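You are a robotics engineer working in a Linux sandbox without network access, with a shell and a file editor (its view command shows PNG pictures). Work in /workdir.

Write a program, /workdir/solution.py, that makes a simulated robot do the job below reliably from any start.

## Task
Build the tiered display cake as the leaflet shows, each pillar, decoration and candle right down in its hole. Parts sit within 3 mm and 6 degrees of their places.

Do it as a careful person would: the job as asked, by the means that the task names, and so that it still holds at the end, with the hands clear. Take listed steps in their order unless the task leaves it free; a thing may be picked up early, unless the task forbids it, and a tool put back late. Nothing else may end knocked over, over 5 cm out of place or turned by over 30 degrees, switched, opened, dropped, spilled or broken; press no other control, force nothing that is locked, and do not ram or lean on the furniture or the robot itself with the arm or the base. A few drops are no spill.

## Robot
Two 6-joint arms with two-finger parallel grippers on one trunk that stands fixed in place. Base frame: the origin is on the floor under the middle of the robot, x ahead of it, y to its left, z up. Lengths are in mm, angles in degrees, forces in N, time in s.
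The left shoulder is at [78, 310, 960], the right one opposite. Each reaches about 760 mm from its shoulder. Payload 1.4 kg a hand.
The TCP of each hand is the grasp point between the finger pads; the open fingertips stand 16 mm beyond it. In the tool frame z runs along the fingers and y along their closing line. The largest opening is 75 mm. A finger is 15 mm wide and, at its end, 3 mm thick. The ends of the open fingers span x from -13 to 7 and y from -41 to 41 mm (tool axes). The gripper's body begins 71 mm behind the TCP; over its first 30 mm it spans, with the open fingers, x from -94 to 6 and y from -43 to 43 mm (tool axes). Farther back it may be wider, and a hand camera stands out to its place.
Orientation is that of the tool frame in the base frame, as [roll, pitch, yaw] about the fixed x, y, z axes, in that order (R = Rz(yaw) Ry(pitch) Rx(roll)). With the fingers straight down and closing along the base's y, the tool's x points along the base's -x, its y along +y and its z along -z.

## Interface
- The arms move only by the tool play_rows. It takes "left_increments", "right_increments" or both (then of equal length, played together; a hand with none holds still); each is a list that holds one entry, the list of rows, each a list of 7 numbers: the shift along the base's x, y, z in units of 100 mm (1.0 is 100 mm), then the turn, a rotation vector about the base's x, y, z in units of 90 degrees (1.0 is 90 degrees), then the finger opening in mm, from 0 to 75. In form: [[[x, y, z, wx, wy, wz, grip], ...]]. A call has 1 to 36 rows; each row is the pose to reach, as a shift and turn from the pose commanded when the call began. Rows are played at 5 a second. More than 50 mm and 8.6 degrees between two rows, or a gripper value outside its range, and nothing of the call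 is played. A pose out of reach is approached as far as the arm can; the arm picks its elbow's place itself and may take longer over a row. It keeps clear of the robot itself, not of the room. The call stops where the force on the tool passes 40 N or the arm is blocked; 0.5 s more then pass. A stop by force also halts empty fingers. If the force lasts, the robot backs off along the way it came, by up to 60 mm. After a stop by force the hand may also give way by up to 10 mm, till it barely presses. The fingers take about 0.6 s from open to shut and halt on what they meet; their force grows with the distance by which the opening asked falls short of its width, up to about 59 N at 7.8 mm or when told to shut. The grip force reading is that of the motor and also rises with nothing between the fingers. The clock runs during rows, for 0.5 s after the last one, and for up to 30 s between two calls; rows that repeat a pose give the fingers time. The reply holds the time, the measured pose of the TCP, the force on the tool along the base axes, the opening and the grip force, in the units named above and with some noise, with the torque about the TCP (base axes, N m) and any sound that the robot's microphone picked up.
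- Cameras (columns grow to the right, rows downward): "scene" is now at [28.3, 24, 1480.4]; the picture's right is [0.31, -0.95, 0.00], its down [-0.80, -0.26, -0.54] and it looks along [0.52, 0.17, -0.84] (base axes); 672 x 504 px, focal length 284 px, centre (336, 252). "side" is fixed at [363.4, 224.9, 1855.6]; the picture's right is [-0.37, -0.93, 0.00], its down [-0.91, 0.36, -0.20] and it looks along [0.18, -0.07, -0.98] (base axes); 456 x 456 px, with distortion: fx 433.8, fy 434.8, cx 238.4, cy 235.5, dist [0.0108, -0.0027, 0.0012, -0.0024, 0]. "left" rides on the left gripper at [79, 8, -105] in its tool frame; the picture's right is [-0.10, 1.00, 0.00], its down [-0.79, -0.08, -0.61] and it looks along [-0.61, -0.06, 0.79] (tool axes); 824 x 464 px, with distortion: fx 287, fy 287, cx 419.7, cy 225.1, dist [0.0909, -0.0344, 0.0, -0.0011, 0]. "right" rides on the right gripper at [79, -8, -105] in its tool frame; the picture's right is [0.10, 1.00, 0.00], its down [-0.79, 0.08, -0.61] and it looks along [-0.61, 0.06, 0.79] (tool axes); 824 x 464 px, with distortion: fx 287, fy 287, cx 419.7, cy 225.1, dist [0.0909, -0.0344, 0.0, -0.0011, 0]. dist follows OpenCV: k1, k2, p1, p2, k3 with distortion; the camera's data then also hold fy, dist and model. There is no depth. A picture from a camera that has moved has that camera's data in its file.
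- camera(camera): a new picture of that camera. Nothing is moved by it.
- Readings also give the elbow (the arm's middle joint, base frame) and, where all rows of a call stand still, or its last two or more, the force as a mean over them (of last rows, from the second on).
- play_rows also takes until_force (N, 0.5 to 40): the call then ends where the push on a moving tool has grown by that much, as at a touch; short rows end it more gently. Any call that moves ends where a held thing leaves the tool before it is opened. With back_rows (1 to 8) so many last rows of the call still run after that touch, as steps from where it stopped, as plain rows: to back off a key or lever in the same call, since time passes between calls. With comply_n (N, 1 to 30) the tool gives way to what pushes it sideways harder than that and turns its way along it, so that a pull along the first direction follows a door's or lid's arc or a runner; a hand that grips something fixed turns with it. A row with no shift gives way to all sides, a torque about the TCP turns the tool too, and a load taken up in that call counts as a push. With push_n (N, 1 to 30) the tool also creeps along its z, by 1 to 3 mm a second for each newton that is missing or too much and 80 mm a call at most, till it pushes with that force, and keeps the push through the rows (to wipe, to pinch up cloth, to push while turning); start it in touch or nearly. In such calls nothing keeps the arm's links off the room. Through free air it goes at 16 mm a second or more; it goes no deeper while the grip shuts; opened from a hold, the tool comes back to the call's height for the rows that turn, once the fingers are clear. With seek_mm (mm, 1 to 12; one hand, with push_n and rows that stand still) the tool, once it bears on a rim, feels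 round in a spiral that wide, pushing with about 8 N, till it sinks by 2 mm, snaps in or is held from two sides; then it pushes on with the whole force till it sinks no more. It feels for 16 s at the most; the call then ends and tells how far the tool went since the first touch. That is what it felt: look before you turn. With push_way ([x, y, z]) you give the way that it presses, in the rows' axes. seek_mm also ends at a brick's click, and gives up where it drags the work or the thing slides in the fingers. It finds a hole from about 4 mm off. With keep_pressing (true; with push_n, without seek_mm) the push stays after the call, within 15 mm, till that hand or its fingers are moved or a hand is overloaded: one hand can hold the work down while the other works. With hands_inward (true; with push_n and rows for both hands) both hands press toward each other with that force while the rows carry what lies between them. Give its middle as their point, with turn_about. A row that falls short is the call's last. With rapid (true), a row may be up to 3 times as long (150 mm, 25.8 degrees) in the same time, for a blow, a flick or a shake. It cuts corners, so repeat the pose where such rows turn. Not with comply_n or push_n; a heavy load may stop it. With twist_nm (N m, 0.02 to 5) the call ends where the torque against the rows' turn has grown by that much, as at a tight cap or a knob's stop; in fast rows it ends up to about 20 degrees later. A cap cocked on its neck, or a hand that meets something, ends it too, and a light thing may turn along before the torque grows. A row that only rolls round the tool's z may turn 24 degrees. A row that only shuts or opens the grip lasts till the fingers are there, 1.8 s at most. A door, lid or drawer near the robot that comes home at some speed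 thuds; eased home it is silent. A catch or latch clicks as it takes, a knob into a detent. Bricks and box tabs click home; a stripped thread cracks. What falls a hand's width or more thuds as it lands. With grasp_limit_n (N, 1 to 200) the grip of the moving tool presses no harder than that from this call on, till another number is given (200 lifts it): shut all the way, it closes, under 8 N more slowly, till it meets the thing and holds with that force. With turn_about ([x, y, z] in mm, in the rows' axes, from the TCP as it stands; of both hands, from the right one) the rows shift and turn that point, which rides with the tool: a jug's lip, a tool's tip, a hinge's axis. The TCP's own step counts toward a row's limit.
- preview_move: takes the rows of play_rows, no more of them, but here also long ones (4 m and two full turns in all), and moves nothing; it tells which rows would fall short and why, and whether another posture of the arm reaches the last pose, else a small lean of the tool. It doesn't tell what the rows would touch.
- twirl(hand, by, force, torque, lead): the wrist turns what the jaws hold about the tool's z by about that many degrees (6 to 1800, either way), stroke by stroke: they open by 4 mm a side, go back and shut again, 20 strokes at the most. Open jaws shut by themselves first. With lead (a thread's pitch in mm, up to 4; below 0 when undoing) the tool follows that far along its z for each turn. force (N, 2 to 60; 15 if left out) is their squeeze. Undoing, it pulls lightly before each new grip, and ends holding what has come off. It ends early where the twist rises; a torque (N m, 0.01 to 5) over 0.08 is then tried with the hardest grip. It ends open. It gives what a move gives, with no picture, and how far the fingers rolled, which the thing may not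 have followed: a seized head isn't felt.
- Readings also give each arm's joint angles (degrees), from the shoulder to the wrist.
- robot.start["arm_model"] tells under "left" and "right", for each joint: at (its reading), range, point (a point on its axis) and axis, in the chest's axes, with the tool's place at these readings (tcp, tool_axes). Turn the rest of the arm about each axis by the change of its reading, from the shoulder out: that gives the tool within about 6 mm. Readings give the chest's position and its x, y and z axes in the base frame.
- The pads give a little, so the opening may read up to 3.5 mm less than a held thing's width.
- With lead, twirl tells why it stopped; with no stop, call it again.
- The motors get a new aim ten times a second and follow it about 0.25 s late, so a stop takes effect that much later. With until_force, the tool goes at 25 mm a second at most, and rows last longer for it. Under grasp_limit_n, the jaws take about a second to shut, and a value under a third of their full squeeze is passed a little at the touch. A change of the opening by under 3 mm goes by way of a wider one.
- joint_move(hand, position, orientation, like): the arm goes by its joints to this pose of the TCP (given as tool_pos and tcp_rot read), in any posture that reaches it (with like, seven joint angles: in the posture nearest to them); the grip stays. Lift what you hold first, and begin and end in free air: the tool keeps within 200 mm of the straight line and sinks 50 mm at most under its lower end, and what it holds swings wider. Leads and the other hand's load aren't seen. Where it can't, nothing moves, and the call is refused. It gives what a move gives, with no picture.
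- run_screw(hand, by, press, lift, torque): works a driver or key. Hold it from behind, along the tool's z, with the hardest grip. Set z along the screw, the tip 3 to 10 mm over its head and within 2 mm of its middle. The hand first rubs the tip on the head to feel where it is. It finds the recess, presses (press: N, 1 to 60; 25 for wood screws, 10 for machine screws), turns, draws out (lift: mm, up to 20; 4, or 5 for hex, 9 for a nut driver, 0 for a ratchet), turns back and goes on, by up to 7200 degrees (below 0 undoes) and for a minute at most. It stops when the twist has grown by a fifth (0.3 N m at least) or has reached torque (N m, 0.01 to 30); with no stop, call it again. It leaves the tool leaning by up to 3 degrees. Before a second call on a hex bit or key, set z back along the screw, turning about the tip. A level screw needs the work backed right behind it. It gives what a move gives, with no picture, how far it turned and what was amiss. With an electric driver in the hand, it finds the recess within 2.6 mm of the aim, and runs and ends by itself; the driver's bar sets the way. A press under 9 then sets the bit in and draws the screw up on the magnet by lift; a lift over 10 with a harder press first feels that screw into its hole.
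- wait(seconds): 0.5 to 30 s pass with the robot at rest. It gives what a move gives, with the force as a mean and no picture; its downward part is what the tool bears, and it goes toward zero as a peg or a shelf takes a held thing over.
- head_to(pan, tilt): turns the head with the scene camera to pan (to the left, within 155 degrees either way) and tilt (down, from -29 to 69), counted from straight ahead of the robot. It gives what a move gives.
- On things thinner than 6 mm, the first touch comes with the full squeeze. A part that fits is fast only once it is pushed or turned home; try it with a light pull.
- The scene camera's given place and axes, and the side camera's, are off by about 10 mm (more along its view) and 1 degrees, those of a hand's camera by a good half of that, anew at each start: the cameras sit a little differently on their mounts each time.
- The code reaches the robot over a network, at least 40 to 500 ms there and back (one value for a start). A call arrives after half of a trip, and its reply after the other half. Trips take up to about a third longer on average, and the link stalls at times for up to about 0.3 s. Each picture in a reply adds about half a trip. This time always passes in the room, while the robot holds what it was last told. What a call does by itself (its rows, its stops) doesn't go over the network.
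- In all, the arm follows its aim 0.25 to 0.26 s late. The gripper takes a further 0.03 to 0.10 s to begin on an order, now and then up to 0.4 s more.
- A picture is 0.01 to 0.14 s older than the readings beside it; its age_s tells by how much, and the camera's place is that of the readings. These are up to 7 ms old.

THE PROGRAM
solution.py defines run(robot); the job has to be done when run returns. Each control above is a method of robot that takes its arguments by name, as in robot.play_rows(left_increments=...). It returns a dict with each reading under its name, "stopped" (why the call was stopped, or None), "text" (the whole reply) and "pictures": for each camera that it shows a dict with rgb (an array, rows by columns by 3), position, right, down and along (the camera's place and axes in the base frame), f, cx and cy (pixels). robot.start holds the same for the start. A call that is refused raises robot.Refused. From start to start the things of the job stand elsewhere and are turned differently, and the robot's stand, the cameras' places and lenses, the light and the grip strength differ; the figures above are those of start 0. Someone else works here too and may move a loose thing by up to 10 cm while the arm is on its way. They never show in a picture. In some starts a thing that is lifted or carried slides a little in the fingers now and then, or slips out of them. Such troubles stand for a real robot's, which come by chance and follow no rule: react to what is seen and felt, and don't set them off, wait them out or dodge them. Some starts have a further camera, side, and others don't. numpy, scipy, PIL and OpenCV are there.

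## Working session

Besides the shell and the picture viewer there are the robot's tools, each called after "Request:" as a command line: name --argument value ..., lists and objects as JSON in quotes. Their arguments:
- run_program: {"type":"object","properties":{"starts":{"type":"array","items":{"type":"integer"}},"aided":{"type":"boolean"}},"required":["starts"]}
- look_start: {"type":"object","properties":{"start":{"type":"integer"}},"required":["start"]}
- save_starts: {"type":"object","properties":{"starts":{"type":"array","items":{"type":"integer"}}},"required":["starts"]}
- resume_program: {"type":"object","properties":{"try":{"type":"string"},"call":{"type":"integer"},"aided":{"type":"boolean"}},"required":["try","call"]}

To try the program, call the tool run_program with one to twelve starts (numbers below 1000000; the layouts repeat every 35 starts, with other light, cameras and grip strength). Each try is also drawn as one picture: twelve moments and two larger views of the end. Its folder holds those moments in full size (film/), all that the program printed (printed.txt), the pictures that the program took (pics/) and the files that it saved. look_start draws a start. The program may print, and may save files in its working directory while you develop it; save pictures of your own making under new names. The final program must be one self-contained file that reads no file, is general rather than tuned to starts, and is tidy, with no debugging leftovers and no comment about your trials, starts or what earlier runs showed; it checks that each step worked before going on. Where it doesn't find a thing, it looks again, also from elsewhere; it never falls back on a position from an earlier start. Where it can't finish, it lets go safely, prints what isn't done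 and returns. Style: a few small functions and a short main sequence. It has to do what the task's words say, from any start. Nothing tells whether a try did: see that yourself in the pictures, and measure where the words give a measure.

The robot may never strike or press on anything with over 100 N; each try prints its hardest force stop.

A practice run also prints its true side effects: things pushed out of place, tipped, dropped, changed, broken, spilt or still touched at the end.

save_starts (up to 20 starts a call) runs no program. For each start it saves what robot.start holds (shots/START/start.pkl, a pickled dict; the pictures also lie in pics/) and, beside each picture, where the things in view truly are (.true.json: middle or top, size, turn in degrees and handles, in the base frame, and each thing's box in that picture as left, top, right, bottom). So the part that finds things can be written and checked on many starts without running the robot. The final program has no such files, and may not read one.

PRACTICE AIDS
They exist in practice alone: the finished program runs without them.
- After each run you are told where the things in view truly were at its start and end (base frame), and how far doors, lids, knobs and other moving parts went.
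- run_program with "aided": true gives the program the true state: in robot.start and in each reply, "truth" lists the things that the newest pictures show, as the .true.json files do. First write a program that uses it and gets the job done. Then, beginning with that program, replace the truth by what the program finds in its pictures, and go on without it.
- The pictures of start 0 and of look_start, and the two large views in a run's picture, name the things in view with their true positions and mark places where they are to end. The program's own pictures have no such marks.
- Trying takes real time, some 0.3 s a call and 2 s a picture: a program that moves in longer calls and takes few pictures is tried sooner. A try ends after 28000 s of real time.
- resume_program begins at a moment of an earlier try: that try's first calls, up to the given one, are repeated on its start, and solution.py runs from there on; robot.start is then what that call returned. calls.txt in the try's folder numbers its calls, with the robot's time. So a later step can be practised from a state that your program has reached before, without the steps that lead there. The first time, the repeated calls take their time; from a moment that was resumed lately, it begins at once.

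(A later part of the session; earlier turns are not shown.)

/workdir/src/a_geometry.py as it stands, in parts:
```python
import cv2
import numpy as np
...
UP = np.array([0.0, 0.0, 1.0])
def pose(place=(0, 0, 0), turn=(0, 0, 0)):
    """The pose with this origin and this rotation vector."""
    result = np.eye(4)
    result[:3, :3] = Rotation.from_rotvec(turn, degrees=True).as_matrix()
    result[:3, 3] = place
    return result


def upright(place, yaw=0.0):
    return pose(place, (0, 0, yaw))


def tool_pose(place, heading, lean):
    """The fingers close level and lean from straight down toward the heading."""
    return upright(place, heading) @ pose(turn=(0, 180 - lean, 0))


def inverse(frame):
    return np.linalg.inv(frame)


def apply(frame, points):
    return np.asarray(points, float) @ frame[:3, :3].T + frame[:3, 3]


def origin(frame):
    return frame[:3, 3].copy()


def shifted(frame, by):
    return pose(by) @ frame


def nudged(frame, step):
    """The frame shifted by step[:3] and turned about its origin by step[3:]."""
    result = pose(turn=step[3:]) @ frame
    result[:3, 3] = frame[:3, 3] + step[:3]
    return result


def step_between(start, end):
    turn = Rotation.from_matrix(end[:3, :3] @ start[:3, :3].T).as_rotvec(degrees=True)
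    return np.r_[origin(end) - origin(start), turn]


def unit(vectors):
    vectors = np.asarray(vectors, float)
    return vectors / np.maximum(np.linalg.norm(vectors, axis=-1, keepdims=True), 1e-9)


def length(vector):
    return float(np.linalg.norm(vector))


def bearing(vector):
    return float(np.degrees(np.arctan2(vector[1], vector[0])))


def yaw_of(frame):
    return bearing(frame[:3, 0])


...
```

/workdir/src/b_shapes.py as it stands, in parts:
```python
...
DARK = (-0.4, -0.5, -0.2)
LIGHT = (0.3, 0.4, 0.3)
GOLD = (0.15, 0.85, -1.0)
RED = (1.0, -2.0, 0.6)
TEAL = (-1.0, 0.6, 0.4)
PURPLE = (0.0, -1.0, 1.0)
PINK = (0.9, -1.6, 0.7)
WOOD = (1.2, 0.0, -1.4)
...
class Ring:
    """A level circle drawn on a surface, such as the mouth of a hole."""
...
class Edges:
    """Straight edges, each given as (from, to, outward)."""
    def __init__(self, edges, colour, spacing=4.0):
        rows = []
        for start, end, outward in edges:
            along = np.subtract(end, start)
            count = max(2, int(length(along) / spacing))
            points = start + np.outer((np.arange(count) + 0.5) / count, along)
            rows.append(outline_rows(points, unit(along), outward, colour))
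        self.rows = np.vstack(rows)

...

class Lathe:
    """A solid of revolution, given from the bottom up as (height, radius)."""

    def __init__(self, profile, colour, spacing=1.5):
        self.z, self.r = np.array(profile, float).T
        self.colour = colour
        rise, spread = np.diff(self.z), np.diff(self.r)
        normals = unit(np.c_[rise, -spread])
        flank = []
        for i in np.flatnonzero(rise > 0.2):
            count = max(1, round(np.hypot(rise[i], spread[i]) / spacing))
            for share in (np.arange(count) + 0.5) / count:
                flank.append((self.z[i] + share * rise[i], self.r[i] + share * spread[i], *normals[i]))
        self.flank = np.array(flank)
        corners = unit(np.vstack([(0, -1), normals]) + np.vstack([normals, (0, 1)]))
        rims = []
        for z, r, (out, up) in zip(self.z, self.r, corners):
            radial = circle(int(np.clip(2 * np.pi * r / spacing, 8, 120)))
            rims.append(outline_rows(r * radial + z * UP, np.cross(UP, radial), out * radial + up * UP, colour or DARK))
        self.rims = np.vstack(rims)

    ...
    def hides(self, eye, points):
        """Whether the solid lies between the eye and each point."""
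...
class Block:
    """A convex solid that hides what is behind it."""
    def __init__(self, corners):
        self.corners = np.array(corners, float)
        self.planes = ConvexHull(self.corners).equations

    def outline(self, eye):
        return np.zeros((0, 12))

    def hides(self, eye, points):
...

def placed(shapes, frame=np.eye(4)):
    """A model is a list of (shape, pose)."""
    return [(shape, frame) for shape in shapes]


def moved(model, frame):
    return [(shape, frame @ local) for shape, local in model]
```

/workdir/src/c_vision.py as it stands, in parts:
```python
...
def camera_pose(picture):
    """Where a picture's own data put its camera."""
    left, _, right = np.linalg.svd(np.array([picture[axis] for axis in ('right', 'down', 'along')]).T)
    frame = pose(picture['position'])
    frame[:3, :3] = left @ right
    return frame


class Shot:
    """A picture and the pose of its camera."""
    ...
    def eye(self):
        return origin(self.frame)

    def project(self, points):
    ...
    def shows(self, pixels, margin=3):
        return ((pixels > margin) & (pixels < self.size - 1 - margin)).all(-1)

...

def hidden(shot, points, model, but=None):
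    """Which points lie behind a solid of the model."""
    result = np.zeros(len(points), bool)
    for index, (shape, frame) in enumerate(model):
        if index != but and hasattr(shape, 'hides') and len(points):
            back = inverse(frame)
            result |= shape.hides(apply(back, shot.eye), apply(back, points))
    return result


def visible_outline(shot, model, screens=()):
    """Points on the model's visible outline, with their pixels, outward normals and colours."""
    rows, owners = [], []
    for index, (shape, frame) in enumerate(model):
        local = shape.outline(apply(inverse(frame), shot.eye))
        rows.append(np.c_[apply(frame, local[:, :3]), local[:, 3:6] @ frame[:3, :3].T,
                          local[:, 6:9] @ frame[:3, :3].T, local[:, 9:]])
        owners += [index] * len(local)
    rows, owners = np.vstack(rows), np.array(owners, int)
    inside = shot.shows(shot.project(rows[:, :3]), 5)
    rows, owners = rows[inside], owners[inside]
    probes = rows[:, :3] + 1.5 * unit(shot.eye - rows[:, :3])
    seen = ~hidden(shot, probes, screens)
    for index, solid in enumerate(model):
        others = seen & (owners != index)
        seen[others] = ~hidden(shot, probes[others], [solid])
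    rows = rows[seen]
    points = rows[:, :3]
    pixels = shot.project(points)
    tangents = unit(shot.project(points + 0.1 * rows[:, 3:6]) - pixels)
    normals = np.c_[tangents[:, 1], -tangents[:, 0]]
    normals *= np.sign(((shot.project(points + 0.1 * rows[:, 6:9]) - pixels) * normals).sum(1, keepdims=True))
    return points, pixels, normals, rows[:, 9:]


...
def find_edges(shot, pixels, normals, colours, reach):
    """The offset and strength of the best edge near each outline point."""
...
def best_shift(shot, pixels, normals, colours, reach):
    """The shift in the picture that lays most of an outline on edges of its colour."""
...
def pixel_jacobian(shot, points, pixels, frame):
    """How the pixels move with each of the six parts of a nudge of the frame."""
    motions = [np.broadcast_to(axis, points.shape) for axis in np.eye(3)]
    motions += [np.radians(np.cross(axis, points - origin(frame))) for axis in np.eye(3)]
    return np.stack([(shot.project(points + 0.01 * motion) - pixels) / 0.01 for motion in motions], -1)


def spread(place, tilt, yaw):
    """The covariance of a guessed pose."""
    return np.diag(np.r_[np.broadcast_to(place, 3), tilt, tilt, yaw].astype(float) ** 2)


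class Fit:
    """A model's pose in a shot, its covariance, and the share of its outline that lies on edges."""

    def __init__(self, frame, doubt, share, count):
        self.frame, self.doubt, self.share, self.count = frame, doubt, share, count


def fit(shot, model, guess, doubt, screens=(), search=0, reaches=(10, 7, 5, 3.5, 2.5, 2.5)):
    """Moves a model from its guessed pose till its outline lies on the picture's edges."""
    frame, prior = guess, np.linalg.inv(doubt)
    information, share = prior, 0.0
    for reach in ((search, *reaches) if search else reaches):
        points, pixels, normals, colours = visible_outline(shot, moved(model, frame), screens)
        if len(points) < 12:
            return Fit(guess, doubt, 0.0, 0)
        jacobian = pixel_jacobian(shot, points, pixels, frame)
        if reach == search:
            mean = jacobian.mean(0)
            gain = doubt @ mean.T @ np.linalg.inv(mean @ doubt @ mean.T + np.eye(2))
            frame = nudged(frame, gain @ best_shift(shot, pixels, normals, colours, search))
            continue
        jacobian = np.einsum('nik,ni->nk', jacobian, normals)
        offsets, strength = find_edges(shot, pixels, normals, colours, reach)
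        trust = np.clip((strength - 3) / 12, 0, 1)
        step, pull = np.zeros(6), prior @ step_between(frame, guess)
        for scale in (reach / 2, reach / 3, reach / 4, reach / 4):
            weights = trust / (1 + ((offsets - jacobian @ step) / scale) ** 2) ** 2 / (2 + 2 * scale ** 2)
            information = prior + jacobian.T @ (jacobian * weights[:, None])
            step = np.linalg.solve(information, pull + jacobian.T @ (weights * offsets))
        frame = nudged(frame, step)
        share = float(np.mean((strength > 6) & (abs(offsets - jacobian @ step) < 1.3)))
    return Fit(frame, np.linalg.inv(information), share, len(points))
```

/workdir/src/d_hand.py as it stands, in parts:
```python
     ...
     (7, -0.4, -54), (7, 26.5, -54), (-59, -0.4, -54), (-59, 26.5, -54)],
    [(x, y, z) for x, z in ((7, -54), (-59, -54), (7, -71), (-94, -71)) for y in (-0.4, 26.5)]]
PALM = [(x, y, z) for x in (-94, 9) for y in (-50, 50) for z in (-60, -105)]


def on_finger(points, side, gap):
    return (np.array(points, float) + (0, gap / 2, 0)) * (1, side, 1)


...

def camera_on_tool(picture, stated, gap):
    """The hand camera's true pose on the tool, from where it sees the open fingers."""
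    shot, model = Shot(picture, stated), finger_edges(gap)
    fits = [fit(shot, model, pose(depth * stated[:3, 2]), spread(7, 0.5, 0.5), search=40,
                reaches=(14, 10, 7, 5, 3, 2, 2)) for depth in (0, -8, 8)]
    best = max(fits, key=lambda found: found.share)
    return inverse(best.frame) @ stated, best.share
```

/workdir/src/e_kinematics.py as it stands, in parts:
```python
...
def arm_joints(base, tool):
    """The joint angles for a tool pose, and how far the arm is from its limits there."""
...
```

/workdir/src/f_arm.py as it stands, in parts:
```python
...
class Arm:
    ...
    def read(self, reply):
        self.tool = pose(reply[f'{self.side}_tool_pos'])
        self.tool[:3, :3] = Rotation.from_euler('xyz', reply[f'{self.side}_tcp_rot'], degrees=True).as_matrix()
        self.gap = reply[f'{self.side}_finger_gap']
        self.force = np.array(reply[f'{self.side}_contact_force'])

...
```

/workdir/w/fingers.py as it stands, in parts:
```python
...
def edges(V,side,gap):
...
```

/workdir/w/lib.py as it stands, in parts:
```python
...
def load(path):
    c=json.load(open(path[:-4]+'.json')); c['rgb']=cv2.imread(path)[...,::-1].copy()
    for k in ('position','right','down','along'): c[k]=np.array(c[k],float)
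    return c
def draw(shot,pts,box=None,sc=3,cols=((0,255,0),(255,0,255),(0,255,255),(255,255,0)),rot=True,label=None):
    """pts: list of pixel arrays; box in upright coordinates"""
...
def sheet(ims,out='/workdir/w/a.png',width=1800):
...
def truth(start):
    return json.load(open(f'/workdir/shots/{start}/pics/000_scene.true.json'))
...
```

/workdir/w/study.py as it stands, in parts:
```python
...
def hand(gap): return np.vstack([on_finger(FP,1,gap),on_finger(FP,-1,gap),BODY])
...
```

```bash
cd /workdir; python3 - <<'E'
import re
s=open('src/b_shapes.py').read()
a=s.index('class Lathe:')
slab='''class Slab:
    """A polygon, given anticlockwise, that is drawn out between two heights."""

    def __init__(self, corners, low, high, colour, spacing):
        corners = np.c_[corners, np.zeros(len(corners))]
        ahead = np.roll(corners, -1, 0)
        self.rows = Edges([(a, b, np.cross(unit(b - a), UP)) for a, b in zip(corners, ahead)], colour, spacing).rows
        self.low, self.high = low, high

    def outline(self, eye):
        rows = self.rows.copy()
        facing = ((eye - rows[:, :3]) * rows[:, 6:9]).sum(1) > 0
        rows[:, 2] = np.where(facing == (2 * eye[2] > self.low + self.high), self.low, self.high)
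        return rows


'''
s=s[:a]+slab+s[a:]
s=s.replace("count = max(2, int(length(along) / spacing))","count = max(1, int(length(along) / spacing))")
s=s.replace('''        self.colour = colour
        rise''','''        self.colour = colour
        self.middle = UP * (self.z[0] + self.z[-1]) / 2
        self.bound = np.hypot(self.z - self.middle[2], self.r).max()
        rise''')
s=s.replace('''        self.corners = np.array(corners, float)
        self.planes = ConvexHull(self.corners).equations
''','''        corners = np.array(corners, float)
        self.planes = ConvexHull(corners).equations
        self.middle = corners.mean(0)
        self.bound = np.linalg.norm(corners - self.middle, axis=1).max()
''')
s=s.replace('''def placed(''','''def box_corners(xs, ys, zs):
    return np.array([(x, y, z) for x in xs for y in ys for z in zs], float)


def placed(''')
open('src/b_shapes.py','w').write(s)

s=open('src/c_vision.py').read()
a=s.index('def hidden('); b=s.index('def visible_outline')
s=s[:a]+'''def hidden(shot, points, model, owners=-1):
    """Which points lie behind a solid of the model, other than their own."""
    result, rays = np.zeros(len(points), bool), unit(points - shot.eye)
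    for index, (shape, frame) in enumerate(model):
        if hasattr(shape, 'hides'):
            middle = apply(frame, shape.middle) - shot.eye
            near = (middle @ middle - (rays @ middle) ** 2 < shape.bound ** 2) & ~result & (owners != index)
            if near.any():
                back = inverse(frame)
                result[near] = shape.hides(apply(back, shot.eye), apply(back, points[near]))
    return result


'''+s[b:]
s=s.replace('''    probes = rows[:, :3] + 1.5 * unit(shot.eye - rows[:, :3])
    seen = ~hidden(shot, probes, screens)
    for index, solid in enumerate(model):
        others = seen & (owners != index)
        seen[others] = ~hidden(shot, probes[others], [solid])
    rows = rows[seen]
''','''    probes = rows[:, :3] + 1.5 * unit(shot.eye - rows[:, :3])
    rows = rows[~hidden(shot, probes, [*model, *screens], owners)]
''')
a=s.index('class Fit:')
s=s[:a]+'''class Fit:
    """A model's pose, its covariance, and the share of its visible outline that lies on edges."""

    def __init__(self, frame, doubt, share=0.0, count=0):
        self.frame, self.doubt, self.share, self.count = frame, doubt, share, count


def slide_onto(shot, model, frame, doubt, screens, reach):
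    """The pose near this one that a shift of the whole outline in the picture suggests."""
    points, pixels, normals, colours = visible_outline(shot, moved(model, frame), screens)
    if len(points) < 12:
        return frame
    mean = pixel_jacobian(shot, points, pixels, frame).mean(0)
    gain = doubt @ mean.T @ np.linalg.inv(mean @ doubt @ mean.T + np.eye(2))
    return nudged(frame, gain @ best_shift(shot, pixels, normals, colours, reach))


def edge_rows(shot, model, frame, screens, reach):
    """For each outline point: how it moves with the frame, and its edge's offset and strength."""
    points, pixels, normals, colours = visible_outline(shot, moved(model, frame), screens)
    if len(points) < 6:
        return np.zeros((0, 8))
    jacobian = np.einsum('nik,ni->nk', pixel_jacobian(shot, points, pixels, frame), normals)
    return np.column_stack([jacobian, *find_edges(shot, pixels, normals, colours, reach)])


def fit(shots, model, guess, doubt, screens=(), search=0, reaches=(10, 7, 5, 3.5, 2.5, 2.5)):
    """Moves a model from its guessed pose till its outline lies on the pictures' edges."""
    frame, prior = guess, np.linalg.inv(doubt)
    if search:
        frame = slide_onto(shots[0], model, frame, doubt, screens, search)
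    for reach in reaches:
        rows = np.vstack([edge_rows(shot, model, frame, screens, reach) for shot in shots])
        if len(rows) < 12:
            return Fit(guess, doubt)
        jacobian, offsets, strength = rows[:, :6], rows[:, 6], rows[:, 7]
        trust = np.clip((strength - 3) / 12, 0, 1)
        step, pull = np.zeros(6), prior @ step_between(frame, guess)
        for scale in (reach / 2, reach / 3, reach / 4, reach / 4):
            weights = trust / (1 + ((offsets - jacobian @ step) / scale) ** 2) ** 2 / (2 + 2 * scale ** 2)
            information = prior + jacobian.T @ (jacobian * weights[:, None])
            step = np.linalg.solve(information, pull + jacobian.T @ (weights * offsets))
        frame = nudged(frame, step)
    share = np.mean((strength > 6) & (abs(offsets - jacobian @ step) < 1.3))
    return Fit(frame, np.linalg.inv(information), float(share), len(rows))


def best_in_tile(shot, model, frame, side, stride):
    """The score and pose of the best level shift of a model within a square round a pose."""
    points, _, normals, colours = visible_outline(shot, moved(model, frame))
    if len(points) < 30:
        return 0.0, frame
    pick = np.linspace(0, len(points) - 1, min(len(points), 120)).astype(int)
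    line = np.arange(-side / 2, side / 2, stride)
    shifts = box_corners(line, line, [0])
    spots = shot.project((points[pick, None] + shifts).reshape(-1, 3)).reshape(len(pick), -1, 2)
    across = normals[pick, None] * max(1.2, 0.6 * stride * shot.focal[0] / length(origin(frame) - shot.eye))
    fall = np.einsum('nkc,nc->nk', shot.colours(spots - across) - shot.colours(spots + across), colours[pick])
    scores = (np.clip(fall, -8, 24) * shot.shows(spots)).mean(0)
    return scores.max(), shifted(frame, shifts[scores.argmax()])


def search(shot, model, frames, doubt, screens=(), side=160, stride=5):
    """The best fit of a model in the squares round these poses."""
    tiles = sorted((best_in_tile(shot, model, frame, side, stride) for frame in frames), key=lambda tile: -tile[0])
    fits = [fit([shot], model, frame, doubt, screens, reaches=(5, 4, 3, 2.5, 2)) for _, frame in tiles[:5]]
    return max(fits, key=lambda found: found.share * min(1, found.count / 60))

'''
open('src/c_vision.py','w').write(s)
s=open('src/d_hand.py').read()
s=s.replace("fit(shot, model, pose(depth","fit([shot], model, pose(depth")
open('src/d_hand.py','w').write(s)
E
cat > src/d_things.py <<'E'

# ---------------------------------------------------------------- the things
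# A thing's origin is where it rests on its parent; a tier's or rack's is in the middle of its top.

TABLE_TOP = 740.0


@dataclass(eq=False)
class Kind:
    name: str
    model: list                     # what is seen of it
    solids: list                    # rounded prisms: half depth, half width, radius, bottom, top
    stand: float = 0.0              # height of its origin when it stands on the table
    peg: float = 0.0                # how far it sinks into its place
    grip: float = 0.0               # height at which it is held
    width: float = 0.0              # its width there
    period: float = 0.0             # the turn after which it looks the same; 0 if it is round
    places: dict = field(default_factory=dict)      # where other kinds go in it


def round_about(radius, height=0.0, start=0.0):
    return [apply(upright(height * UP, start + turn), (radius, 0, 0)) for turn in (0, 90, 180, 270)]


def holes(places, radius):
    return [Ring(place, radius, DARK) for place in places]


def discs(*rows):
    return [(0, 0, *row) for row in rows]


def heart_shape():
    t = np.linspace(2 * np.pi, 0, 56, endpoint=False)
    across = 22 * np.sin(t) ** 3
    high = 31.6 + 1.375 * (13 * np.cos(t) - 5 * np.cos(2 * t) - 2 * np.cos(3 * t) - np.cos(4 * t))
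    return [(Slab(np.c_[across, high], -3, 3, GOLD, 1.5), pose(turn=np.ones(3) * 120 / np.sqrt(3)))]


def rack(name, height, places):
    corners = [(55, -125), (55, 125), (-55, 125), (-55, -125)]
    shapes = [Slab(corners, -height, 0, WOOD, 4), Block(box_corners((-55, 55), (-125, 125), (-height, 0)))]
    return Kind(name, placed(shapes), [(55, 125, 0, -height, 0)], stand=height, period=360, places=places)


BELL = Kind('bell', placed([Lathe([(-24, 1), (-20, 3), (0, 3), (0, 16.6), (2, 16.6), (8, 12.3), (24, 10.6), (29.2, 8.7),
                                   (32, 2.5), (34, 2.5), (37, 3.8), (41.5, 1.5)], GOLD)]),
            discs((3, -24, 0), (16.6, 0, 5), (12.3, 5, 30), (4, 30, 42)), peg=24, grip=18, width=22.5)
PILLAR = Kind('pillar', placed([Lathe([(-32, 2.2), (-26, 5), (0, 5), (0, 11.5), (3.8, 11.5), (8, 8.4), (47.5, 8.4),
                                       (55, 11.5), (60, 11.5)], LIGHT), Ring((0, 0, 60), 6.8, DARK)]),
              discs((5, -32, 0), (11.5, 0, 6), (8.4, 6, 51), (11.5, 51, 60)), peg=32, grip=36, width=16.8)
ROSE = Kind('rose', placed([Lathe([(0, 8), (5, 14), (12, 16), (18, 11), (23, 3)], RED)]),
            discs((3, -24, 0), (15, 0, 18), (9, 18, 23)), peg=24, grip=12, width=30)
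CANDLE = Kind('candle', placed([Lathe([(0, 4), (63, 4), (66, 1.5)], PURPLE)]),
              discs((4, 0, 68)), peg=10, grip=54, width=8)
HOLDER = Kind('candle holder', placed([Lathe([(0, 7.4), (11, 9), (14, 9)], TEAL)]),
              discs((3, -16, 0), (9, 0, 14)), peg=16, grip=11.5, width=17, places={CANDLE: [(0, 0, 4)]})
HEART = Kind('heart', heart_shape() + placed([Lathe([(0, 7.4), (2.5, 7.4)], GOLD)]),
             discs((3, -20, 0), (7.4, 0, 22)) + [(0, 19, 3, 22, 48)], peg=20, grip=37, width=44, period=180)
SMALL_TIER = Kind('small tier', placed([Lathe([(-34.4, 28), (-2.4, 28), (0, 25.6)], LIGHT, 2.5),
                                        Ring((0, 0, -34.4), 28, PINK, UP, 2.5),
                                        Lathe([(-42.8, 28.2), (-34.4, 28.2)], PINK, 2.5), *holes([(0, 0, 0)], 3.8)]),
                  discs((28, -45, 0)), stand=45, peg=30, grip=-14, width=56, places={HEART: [(0, 0, 0)]})
PINK_TIER = Kind('pink tier', placed([Lathe([(-53, 58), (-2.4, 58), (0, 55.6)], PINK, 3),
                                      Lathe([(0, 6.5), (28, 6.5), (30, 5)], (-0.3, 1, 0.3)),
                                      Lathe([(-60, 67.5), (-58, 67.5)], LIGHT, 6), *holes(round_about(43), 3.6)]),
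                 discs((53, -73.4, -61), (68, -61, -56), (58, -56, 0), (6.5, 0, 30)), stand=73.4, peg=12.4, grip=18,
                 width=13, period=90, places={HOLDER: round_about(43), SMALL_TIER: [(0, 0, 45)]})
LARGE_TIER = Kind('large tier', placed([Lathe([(-49.2, 97), (-2.3, 97), (0, 94.7)], LIGHT, 5),
                                        Ring((0, 0, -49.2), 97.3, PINK, UP, 5),
                                        Lathe([(-63.8, 97.3), (-49.2, 97.3)], PINK, 5),
                                        Ring((0, 0, -70.8), 118, LIGHT, None, 8),
                                        *holes([(0, 0, 0), *round_about(76)], 4), *holes(round_about(46.7, 0, 45), 6.1)]),
                  discs((118, -82, -70), (98, -70, 0)), stand=82, period=90,
                  places={BELL: [(0, 0, 0)], PILLAR: round_about(46.7, 0, 45), ROSE: round_about(76),
                          PINK_TIER: [(0, 0, 121)]})
HIGH_RACK = rack('high rack', 42, {PILLAR: [(28, y, 0) for y in (-50, 0, 50, 100)],
                                   ROSE: [(-28, y, 0) for y in (-50, 0, 50, 100)], BELL: [(-28, -100, 0)]})
LOW_RACK = rack('low rack', 26, {CANDLE: [(28, y, -20) for y in (50, 0, -50, -100)],
                                 HOLDER: [(-28, y, 0) for y in (50, 0, -50, -100)], HEART: [(0, 100, 0)]})


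class Thing:
    """A thing stands on the table, or rides on its parent: another thing or a hand."""

    def __init__(self, kind, frame=np.eye(4), parent=None):
        self.kind, self.parent, self.children = kind, None, []
        self.put(frame, parent)

    @property
    def frame(self):
        return self.parent.frame @ self.local if self.parent else self.local

    @property
    def root(self):
        return self.parent.root if self.parent else self

    def put(self, frame, parent):
        if self.parent:
            self.parent.children.remove(self)
        if parent:
            parent.children.append(self)
        self.parent, self.local = parent, inverse(parent.frame) @ frame if parent else frame

    def family(self):
        return [self] + [member for child in self.children for member in child.family()]


def model_of(things, seen_from=np.eye(4)):
    return [entry for thing in things for entry in moved(thing.kind.model, inverse(seen_from) @ thing.frame)]


def full_rack(kind):
    result = Thing(kind)
    for part, places in kind.places.items():
        for place in places:
            Thing(part, pose(place), result)
    return result

E
sed -i 's/^import cv2$/from dataclasses import dataclass, field\n\nimport cv2/' src/a_geometry.py
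cd w; cat > lay.py <<'E'
from lib import *
out={}; ims=[]
for s in range(35):
    st=pickle.load(open(f'../shots/{s}/start.pkl','rb')); p=st['pictures']['scene']; sh=Shot(p,camera_pose(p)); t0=time.time(); R={}; px=[]
    for name,t,yaws in (('cake',Thing(LARGE_TIER),(0,)),('L',full_rack(HIGH_RACK),range(-20,21,10)),('R',full_rack(LOW_RACK),range(-20,21,10)),('pink',Thing(PINK_TIER),(0,)),('small',Thing(SMALL_TIER),(0,))):
        M=model_of(t.family()); fr=[upright((x,y,TABLE_TOP+t.kind.stand),w) for x in (440,600,760) for y in np.arange(-320,700,160) for w in yaws]
        f=search(sh,M,fr,spread((8,8,2),.5,8)); R[name]=f; px.append(visible_outline(sh,moved(M,f.frame))[1])
    c=[t for t in truth(s)['things'] if t['name']=='large cake tier'][0]; d=np.r_[np.array(c['centre'][:2])-origin(R['cake'].frame)[:2],0]
    out[s]={k:shifted(f.frame,d) for k,f in R.items()}; out[s]['cake']=upright((*c['centre'][:2],822),c['yaw']+90)
    print(s,d[:2].round(),' '.join('%s %s %.0f (%.2f)'%(k,origin(out[s][k])[:2].round().astype(int),yaw_of(f.frame),f.share) for k,f in R.items()),'%.1fs'%(time.time()-t0),flush=True)
    if s%4==0: ims.append(draw(sh,px,[170,130,540,330],1.6,rot=False,label=s))
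pickle.dump(out,open('lay.pkl','wb')); sheet(ims)
E
python3 lay.py
```

```text
0 [-5. 12.] cake [548 180] -4 (0.93) L [474 513] -2 (0.81) R [ 508 -136] -1 (0.78) pink [686 412] -6 (0.96) small [652 -44] 0 (0.85) 9.6s
1 [21.  4.] cake [583 167] -5 (0.93) L [464 441] 1 (0.92) R [ 495 -143] -1 (0.77) pink [632 411] 10 (0.97) small [669 -26] 0 (0.86) 9.1s
2 [-15.  -3.] cake [562 173] -4 (0.94) L [421 488] -7 (0.79) R [ 462 -168] 3 (0.57) pink [654 413] -4 (0.97) small [633 -20] -0 (0.86) 7.8s
3 [ -8. -24.] cake [562 197] 3 (0.95) L [447 503] 19 (0.79) R [488 -77] 3 (0.75) pink [641 437] -0 (0.79) small [702 -60] 0 (0.89) 9.0s
4 [  8. -13.] cake [540 197] 2 (0.93) L [420 463] 1 (0.81) R [ 492 -159] -1 (0.88) pink [662 434] 3 (0.97) small [654   4] -0 (0.88) 7.7s
5 [17.  2.] cake [600 196] -0 (0.95) L [468 506] 4 (0.73) R [ 467 -151] -13 (0.70) pink [634 428] -6 (0.97) small [640 -70] -0 (0.86) 9.0s
6 [ 5. -2.] cake [607 187] 1 (0.83) L [431 486] -0 (0.75) R [ 484 -138] -7 (0.65) pink [594 423] 0 (0.58) small [650 -44] 0 (0.82) 7.7s
7 [-6.  5.] cake [565 170] -1 (0.91) L [460 476] 17 (0.92) R [ 460 -122] -10 (0.84) pink [707 398] 4 (0.94) small [659 -16] -0 (0.77) 9.1s
8 [-2. 11.] cake [526 242] 3 (0.94) L [456 517] -15 (0.92) R [476 -44] 10 (0.76) pink [645 476] -8 (0.98) small [637 -41] 0 (0.86) 7.8s
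9 [ 1. -3.] cake [572 154] -5 (0.93) L [451 448] -5 (0.83) R [ 460 -127] -1 (0.84) pink [598 372] -4 (0.93) small [658 -74] 0 (0.88) 8.9s
10 [-1.  1.] cake [558 154] -3 (0.93) L [481 438] -2 (0.98) R [ 484 -171] -3 (0.83) pink [662 408] -15 (0.96) small [598 -26] 0 (0.81) 7.7s
11 [-1. 11.] cake [539 229] -11 (0.93) L [433 546] 2 (0.73) R [ 492 -102] -4 (0.83) pink [594 455] -6 (0.95) small [670  39] 0 (0.86) 9.4s
12 [ -7. -12.] cake [597 146] 2 (0.89) L [466 443] 1 (0.95) R [ 453 -149] -5 (0.97) pink [625 449] -9 (0.97) small [638 -56] 0 (0.84) 8.0s
13 [ 4. -9.] cake [545 181] -10 (0.93) L [474 514] -0 (0.71) R [ 495 -176] -2 (0.81) pink [631 448] 1 (0.99) small [622 -83] -0 (0.85) 9.2s
14 [-18.   8.] cake [584 152] 1 (0.89) L [463 442] -11 (0.95) R [ 488 -152] -3 (0.71) pink [700 397] 9 (0.87) small [674 -64] -0 (0.87) 7.6s
15 [  5. -16.] cake [593 192] 6 (0.93) L [440 477] -3 (0.87) R [481 -91] 13 (0.95) pink [607 443] -1 (0.97) small [632 -22] -0 (0.85) 8.7s
16 [-18.  13.] cake [651 177] -8 (0.94) L [520 476] 2 (0.86) R [ 505 -167] 15 (0.94) pink [725 423] 12 (0.91) small [705 -40] 0 (0.83) 7.7s
17 [11.  8.] cake [553 177] -2 (0.94) L [438 491] 12 (0.89) R [ 486 -105] -4 (0.97) pink [613 414] -6 (1.00) small [666 -41] 0 (0.82) 8.8s
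18 [-30.  -9.] cake [592 156] -2 (0.95) L [459 456] 1 (0.88) R [ 493 -169] -4 (0.98) pink [622 428] -13 (0.93) small [653 -22] -0 (0.89) 7.6s
19 [11. 11.] cake [604 155] 7 (0.94) L [420 468] -2 (0.76) R [ 495 -132] -7 (0.97) pink [607 408] 1 (0.97) small [650 -34] -0 (0.87) 8.7s
20 [ 7. -7.] cake [598 195] 3 (0.91) L [456 472] 3 (0.92) R [ 480 -121] -9 (0.85) pink [609 408] 1 (0.96) small [668 -26] 0 (0.87) 7.4s
21 [ -3. -23.] cake [546 129] 5 (0.93) L [429 438] 16 (0.79) R [ 441 -216] -5 (0.92) pink [618 401] -11 (1.00) small [ 580 -120] -0 (0.80) 8.5s
22 [-7. -4.] cake [576 179] 14 (0.94) L [432 474] -10 (0.82) R [ 474 -139] -4 (0.89) pink [614 454] -14 (0.91) small [653 -17] -0 (0.85) 7.5s
23 [ 15. -10.] cake [612 191] 1 (0.92) L [497 487] -10 (0.79) R [ 463 -136] -5 (0.72) pink [717 436] 4 (0.82) small [634 -91] -0 (0.76) 8.5s
24 [-18.   5.] cake [602 188] -1 (0.91) L [453 479] -2 (0.84) R [ 473 -152] -4 (0.88) pink [628 404] 9 (0.96) small [683  21] 0 (0.88) 7.4s
25 [-11.  -2.] cake [564 171] -7 (0.95) L [451 502] -3 (0.78) R [ 502 -115] 0 (0.93) pink [671 396] 1 (0.97) small [611 -58] 0 (0.78) 8.4s
26 [  8. -19.] cake [613 175] 1 (0.94) L [449 510] 11 (0.77) R [ 462 -115] -13 (0.97) pink [627 396] -5 (0.98) small [630 -67] -0 (0.86) 7.2s
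27 [ 7. 26.] cake [592 186] 2 (0.93) L [457 454] 14 (0.83) R [ 477 -152] -6 (0.69) pink [632 416] 3 (0.95) small [716 -50] 0 (0.88) 8.2s
28 [-1. -9.] cake [562 153] -3 (0.94) L [477 480] 1 (0.76) R [ 448 -154] -4 (0.96) pink [627 390] 3 (1.00) small [622 -60] 0 (0.86) 7.3s
29 [-11.  -2.] cake [571 169] 1 (0.92) L [442 453] -4 (0.87) R [ 447 -132] -22 (0.93) pink [656 404] -0 (0.77) small [594 -88] -0 (0.81) 8.1s
30 [-23.  -7.] cake [603 160] -3 (0.94) L [460 476] 8 (0.83) R [ 484 -117] 4 (0.81) pink [628 406] -6 (1.00) small [671 -27] -0 (0.87) 7.2s
31 [-2.  3.] cake [593 166] -3 (0.94) L [458 448] 1 (0.82) R [ 494 -169] 1 (0.96) pink [614 427] -6 (0.94) small [687 -56] 0 (0.89) 8.5s
32 [-25.  -2.] cake [607 170] 5 (0.68) L [527 516] -2 (0.83) R [ 472 -141] 11 (0.78) pink [695 462] -13 (0.98) small [674 -95] -0 (0.75) 7.6s
33 [-10.  21.] cake [574 156] 4 (0.93) L [535 449] -2 (0.96) R [ 498 -155] 1 (0.95) pink [668 399] -0 (0.92) small [704 -82] 0 (0.84) 8.8s
34 [-6. -2.] cake [604 164] -7 (0.90) L [424 466] 5 (0.83) R [ 443 -113] -6 (0.96) pink [617 452] -13 (0.95) small [594 -13] -0 (0.88) 7.9s
```

```bash
cd /workdir; python3 - <<'E'
s=open('src/d_hand.py').read()
s=s.replace("PALM = [(x, y, z) for x in (-94, 9) for y in (-50, 50) for z in (-60, -105)]\n",
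"""PALM = box_corners((-94, 9), (-50, 50), (-60, -105))
PINCH = np.array([1.0, 0.0, 10.0])      # where a part is held
""")
s=s.replace("    [(x, y, z) for x, z in ((7, -54)","    [(x, y, z) for x, z in ((7, -54)")
s=s.replace('''def camera_on_tool(''','''def box_points(spans, spacing):
    """Points on the faces of a box."""
    points = box_corners(*(np.linspace(*span, 2 + int((span[1] - span[0]) / spacing)) for span in spans))
    return points[((points == points.min(0)) | (points == points.max(0))).any(1)]


def hand_points(gap, side):
    """Points on the fingers, the gripper's body and its camera."""
    finger = []
    for z in (16, 13, 10, 6, 2, -3, -8, -14, -20, -27, -35, -44, -53, -62):
        far = np.interp(z, (-71, -53, -37.8, 2.1, 16), (-94, -57, -44.6, -16.6, -4.7))
        thick = np.interp(z, (-53, -11.3, 16), (25, 7.5, 2.6))
        finger += [(x, y, z) for x in np.linspace(6.4, far, 5) for y in (0, thick)] + [(6.4, thick / 2, z)]
    y = 8 if side == 'left' else -8
    return np.vstack([on_finger(finger, 1, gap), on_finger(finger, -1, gap),
                      box_points(((-94, 6.5), (-43, 43), (-101, -63)), 20),
                      box_points(((-77, -11), (-33, 33), (-200, -101)), 30),
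                      box_points(((66, 96), (y - 14, y + 14), (-125, -93)), 14),
                      np.linspace((0, y, -135), (70, y, -115), 7)])


def camera_on_tool(''')
open('src/d_hand.py','w').write(s)
E
cat > src/e_room.py <<'E'

# ---------------------------------------------------------------- room to move

def solids_of(things):
    return [(inverse(thing.frame), thing.kind.solids) for thing in things]


def clearance(frames, points, solids, most=30.0):
    """For each frame, the least distance of its points from the table and the solids."""
    frames = np.array(frames)
    cloud = points @ frames[:, :3, :3].transpose(0, 2, 1) + frames[:, None, :3, 3]
    least = np.minimum(cloud[..., 2].min(1) - TABLE_TOP, most)
    for back, prisms in solids:
        bound = max(length((depth + radius, width + radius, max(-low, high))) for depth, width, radius, low, high in prisms)
        which, near = np.nonzero(((cloud - origin(inverse(back))) ** 2).sum(-1) < (bound + most) ** 2)
        x, y, z = apply(back, cloud[which, near]).T
        for depth, width, radius, low, high in prisms:
            x_out, y_out = abs(x) - depth, abs(y) - width
            out = np.hypot(x_out.clip(0), y_out.clip(0)) + np.maximum(x_out, y_out).clip(max=0) - radius
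            over = np.maximum(low - z, z - high)
            np.minimum.at(least, which, np.hypot(out.clip(0), over.clip(0)) + np.maximum(out, over).clip(max=0))
    return least

E
cd w; cat > feas.py <<'E'
from lib import *
lay=pickle.load(open('lay.pkl','rb'))
B={'left':np.array([60,300,960.]),'right':np.array([60,-300,960.])}
def world(s):
    L=lay[s]; lv=lambda k,kind:upright((*origin(L[k])[:2],740+kind.stand),yaw_of(L[k]))
    cake=Thing(LARGE_TIER,lv('cake',LARGE_TIER)); hr=full_rack(HIGH_RACK); hr.put(lv('L',HIGH_RACK),None); lr=full_rack(LOW_RACK); lr.put(lv('R',LOW_RACK),None)
    return cake,hr,lr,Thing(PINK_TIER,lv('pink',PINK_TIER)),Thing(SMALL_TIER,lv('small',SMALL_TIER))
LEANS=np.arange(10,86,5)
def table(side,kind,place,gap,obst,lifts,grip=None,pinch=PINCH):
    b=B[side]; hs=bearing(place-b)+np.arange(-75,76,7.5); P=hand_points(gap,side); S=solids_of(obst); out=[]
    for l in LEANS:
        T=[tool_pose(place+UP*(kind.grip if grip is None else grip),h,l)@pose(-pinch) for h in hs]
        ok=[i for i,t in enumerate(T) if all(arm_joints(b,shifted(t,z*UP))[1]>10 for z in (0,lifts[-1]))]
        if not ok: out.append((-99,0)); continue
        c=np.min([clearance([shifted(T[i],z*UP) for i in ok],P,S) for z in lifts],0); k=np.argmax(np.minimum(c,15)-.001*abs(np.array(ok)-10)); out.append((c[k],hs[ok[k]]))
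    return np.array(out)
if __name__=='__main__':
  for s in range(35):
    cake,hr,lr,pink,small=world(s); line='%2d'%s
    for c in list(hr.children): hr.children.remove(c)
    for p in LARGE_TIER.places[PILLAR]: Thing(PILLAR,cake.frame@pose(p),cake)
    for p in LARGE_TIER.places[ROSE]: Thing(ROSE,cake.frame@pose(p),cake)
    def best(side,kind,thing,gap,place,lift=(0,20,45),**k):
        obst=[t for r in (cake,hr,lr,pink,small) if r.parent is None for t in r.family() if t is not thing]
        a=table(side,kind,origin(thing.frame),gap,obst,lift,**k); b=table(side,kind,place,gap,obst,(0,kind.peg+10),**k); m=np.minimum(a[:,0],b[:,0]); i=np.argmax(np.minimum(m,15)-.001*abs(LEANS-45)); j=np.argmax(a[:,0])
        return ' | %s %s %3.0f l%d h%3.0f (pick %3.0f l%d)'%(kind.name[:5],side[0],m[i],LEANS[i],a[i,1],a[j,0],LEANS[j])
    line+=best('left',PINK_TIER,pink,35,apply(cake.frame,(0,0,121))); pink.put(cake.frame@pose((0,0,121)),cake)
    for side in B: line+=best(side,SMALL_TIER,small,75,apply(pink.frame,(0,0,45)),grip=-10)
    small.put(pink.frame@pose((0,0,45)),pink)
    for c in list(lr.children):
        if c.kind is HOLDER or c.kind is CANDLE and c.local[1,3]>-90: lr.children.remove(c)
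    c=[c for c in lr.children if c.kind is CANDLE][0]
    for side in B: line+=best(side,CANDLE,c,26,apply(pink.frame,(-43,0,4)),lift=(0,30),grip=58)
    print(line,flush=True)
E
time python3 feas.py
```

```text
 0 | pink  l  30 l45 h 10 (pick  30 l45) | small l  23 l50 h-30 (pick  23 l50) | small r  -8 l65 h 61 (pick  16 l55) | candl l  16 l65 h-34 (pick  16 l65) | candl r  13 l65 h  8 (pick  30 l10)
 1 | pink  l  30 l45 h 11 (pick  30 l30) | small l  16 l55 h-13 (pick  16 l55) | small r -19 l70 h 24 (pick  16 l55) | candl l  15 l60 h-35 (pick  21 l65) | candl r  11 l65 h  7 (pick  30 l10)
 2 | pink  l  30 l45 h 11 (pick  30 l35) | small l  24 l45 h-22 (pick  24 l45) | small r  -8 l65 h 41 (pick  21 l40) | candl l  14 l65 h-30 (pick  14 l65) | candl r  12 l65 h  4 (pick  30 l10)
 3 | pink  l  30 l45 h 13 (pick  30 l35) | small l -19 l70 h-29 (pick -19 l70) | small r -19 l70 h 21 (pick  19 l50) | candl l  16 l45 h-46 (pick  30 l50) | candl r  12 l65 h 15 (pick  30 l10)
 4 | pink  l  30 l45 h 13 (pick  30 l40) | small l  25 l45 h-19 (pick  25 l45) | small r  -8 l65 h  5 (pick  16 l55) | candl l  11 l65 h-36 (pick  11 l65) | candl r  12 l65 h  5 (pick  30 l10)
 5 | pink  l  30 l45 h 13 (pick  30 l35) | small l  16 l55 h-33 (pick  16 l55) | small r -41 l80 h 22 (pick  27 l50) | candl l  15 l55 h-53 (pick  22 l60) | candl r  10 l70 h  6 (pick  30 l10)
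 6 | pink  l  30 l45 h 13 (pick  30 l25) | small l  27 l50 h-30 (pick  27 l50) | small r -41 l80 h 23 (pick  22 l50) | candl l  16 l55 h-51 (pick  20 l65) | candl r  10 l70 h  8 (pick  30 l10)
 7 | pink  l  30 l45 h  9 (pick  30 l45) | small l  17 l50 h-20 (pick  17 l50) | small r  -8 l65 h 33 (pick  24 l50) | candl l  15 l50 h-52 (pick  30 l50) | candl r  13 l65 h 10 (pick  30 l10)
 8 | pink  l  30 l45 h 17 (pick  30 l35) | small l  18 l50 h-46 (pick  18 l50) | small r -30 l75 h 24 (pick  27 l50) | candl l  16 l45 h-44 (pick  30 l50) | candl r  10 l65 h 19 (pick  30 l10)
 9 | pink  l  30 l45 h  8 (pick  30 l25) | small l   4 l60 h-32 (pick   4 l60) | small r  -8 l65 h 28 (pick  27 l40) | candl l  16 l50 h-51 (pick  30 l50) | candl r  13 l65 h 10 (pick  30 l10)
10 | pink  l  30 l45 h 10 (pick  30 l40) | small l  19 l45 h -1 (pick  19 l45) | small r  -8 l65 h -3 (pick  27 l40) | candl l  13 l65 h-37 (pick  13 l65) | candl r  14 l65 h  3 (pick  30 l10)
11 | pink  l  30 l45 h 16 (pick  30 l25) | small l  27 l45 h-16 (pick  27 l45) | small r -30 l75 h 29 (pick   5 l55) | candl l  18 l50 h-48 (pick  30 l50) | candl r  10 l70 h 12 (pick  30 l10)
12 | pink  l  30 l45 h 15 (pick  30 l30) | small l  19 l50 h-32 (pick  19 l50) | small r -19 l70 h 23 (pick  23 l50) | candl l  16 l55 h-53 (pick  21 l65) | candl r  13 l65 h  7 (pick  30 l10)
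13 | pink  l  30 l45 h 15 (pick  30 l35) | small l  25 l50 h-34 (pick  25 l50) | small r  -8 l65 h-24 (pick  27 l40) | candl l   6 l70 h-37 (pick   6 l70) | candl r  11 l65 h  3 (pick  30 l10)
14 | pink  l  30 l45 h  9 (pick  30 l45) | small l   4 l60 h-31 (pick   4 l60) | small r -19 l70 h 21 (pick  22 l50) | candl l  16 l65 h-28 (pick  21 l65) | candl r  13 l65 h  6 (pick  30 l10)
15 | pink  l  30 l45 h 15 (pick  30 l30) | small l  23 l45 h-37 (pick  23 l45) | small r -30 l75 h 26 (pick  16 l55) | candl l  16 l50 h-46 (pick  30 l50) | candl r  10 l70 h 14 (pick  30 l10)
16 | pink  l  30 l50 h 10 (pick  30 l50) | small l  -8 l65 h-28 (pick  -8 l65) | small r -99 l45 h  0 (pick  16 l55) | candl l -11 l75 h-33 (pick -11 l75) | candl r -12 l80 h  5 (pick  30 l10)
17 | pink  l  30 l45 h 12 (pick  30 l25) | small l   3 l55 h-37 (pick   3 l55) | small r  -8 l65 h 38 (pick  22 l50) | candl l  15 l50 h-49 (pick  30 l50) | candl r  14 l65 h 12 (pick  30 l10)
18 | pink  l  30 l45 h 13 (pick  30 l30) | small l  12 l55 h  1 (pick  12 l55) | small r -19 l70 h 25 (pick  16 l55) | candl l  10 l70 h-29 (pick  10 l70) | candl r  13 l65 h  4 (pick  30 l10)
19 | pink  l  30 l45 h 11 (pick  30 l25) | small l  12 l50 h-22 (pick  12 l50) | small r -19 l70 h 24 (pick  27 l50) | candl l  16 l55 h-50 (pick  21 l65) | candl r  13 l65 h  8 (pick  30 l10)
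20 | pink  l  30 l45 h 11 (pick  30 l25) | small l  16 l55 h-28 (pick  16 l55) | small r -41 l80 h 24 (pick  16 l55) | candl l  16 l50 h-51 (pick  30 l50) | candl r  10 l70 h 10 (pick  30 l10)
21 | pink  l  30 l45 h 10 (pick  30 l30) | small l  27 l50 h-39 (pick  27 l50) | small r   4 l60 h-26 (pick  27 l35) | candl l   3 l70 h-42 (pick   3 l70) | candl r  15 l60 h -3 (pick  30 l10)
22 | pink  l  30 l45 h 16 (pick  30 l30) | small l  16 l50 h-28 (pick  16 l50) | small r -19 l70 h 26 (pick  21 l50) | candl l  15 l55 h-51 (pick  22 l60) | candl r  15 l65 h  8 (pick  30 l10)
23 | pink  l  30 l50 h 12 (pick  30 l50) | small l  16 l55 h-49 (pick  16 l55) | small r -41 l80 h 20 (pick  24 l35) | candl l  15 l55 h-52 (pick  22 l60) | candl r  10 l70 h  8 (pick  30 l10)
24 | pink  l  30 l45 h 10 (pick  30 l30) | small l   7 l55 h -2 (pick   7 l55) | small r -41 l80 h 27 (pick  13 l55) | candl l  15 l60 h-37 (pick  22 l60) | candl r  10 l70 h  6 (pick  30 l10)
25 | pink  l  30 l45 h  9 (pick  30 l40) | small l   6 l45 h-41 (pick   6 l45) | small r  -8 l65 h 76 (pick  19 l30) | candl l  16 l55 h-48 (pick  21 l65) | candl r  12 l65 h 10 (pick  30 l10)
26 | pink  l  30 l45 h 10 (pick  30 l30) | small l  19 l50 h-40 (pick  19 l50) | small r -41 l80 h 22 (pick  27 l35) | candl l  16 l45 h-52 (pick  30 l50) | candl r  10 l70 h 11 (pick  30 l10)
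27 | pink  l  30 l45 h 11 (pick  30 l30) | small l -30 l75 h-28 (pick -30 l75) | small r -30 l75 h 21 (pick  16 l55) | candl l  16 l60 h-37 (pick  24 l60) | candl r  10 l70 h  6 (pick  30 l10)
28 | pink  l  30 l45 h  9 (pick  30 l30) | small l  19 l50 h-33 (pick  19 l50) | small r  -8 l65 h 46 (pick  27 l50) | candl l  15 l55 h-54 (pick  21 l65) | candl r  14 l65 h  6 (pick  30 l10)
29 | pink  l  30 l45 h 10 (pick  30 l35) | small l  20 l45 h-51 (pick  20 l45) | small r -19 l70 h 22 (pick  20 l25) | candl l  15 l45 h-55 (pick  30 l50) | candl r  13 l65 h 10 (pick  30 l10)
30 | pink  l  30 l45 h 11 (pick  30 l30) | small l   7 l55 h-21 (pick   7 l55) | small r -30 l75 h 24 (pick  16 l55) | candl l  16 l55 h-48 (pick  25 l60) | candl r  10 l65 h 11 (pick  30 l10)
31 | pink  l  30 l45 h 13 (pick  30 l30) | small l  -8 l65 h-30 (pick  -8 l65) | small r -19 l70 h 21 (pick  18 l50) | candl l   3 l70 h-36 (pick   3 l70) | candl r  11 l65 h  4 (pick  30 l10)
32 | pink  l  30 l45 h 14 (pick  30 l45) | small l  -8 l65 h-33 (pick  -8 l65) | small r -30 l75 h 18 (pick  16 l55) | candl l  16 l65 h-19 (pick  18 l65) | candl r  12 l65 h  8 (pick  30 l10)
33 | pink  l  30 l45 h  9 (pick  30 l40) | small l -30 l75 h-31 (pick -30 l75) | small r  -8 l65 h 19 (pick  18 l50) | candl l  10 l65 h-35 (pick  10 l65) | candl r  15 l65 h  6 (pick  30 l10)
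34 | pink  l  30 l45 h 15 (pick  30 l30) | small l  10 l45 h-15 (pick  10 l35) | small r -30 l75 h 28 (pick  23 l45) | candl l  17 l45 h-52 (pick  30 l50) | candl r  10 l70 h 12 (pick  30 l10)
real	1m35.248s
user	1m33.359s
sys	0m1.999s
```

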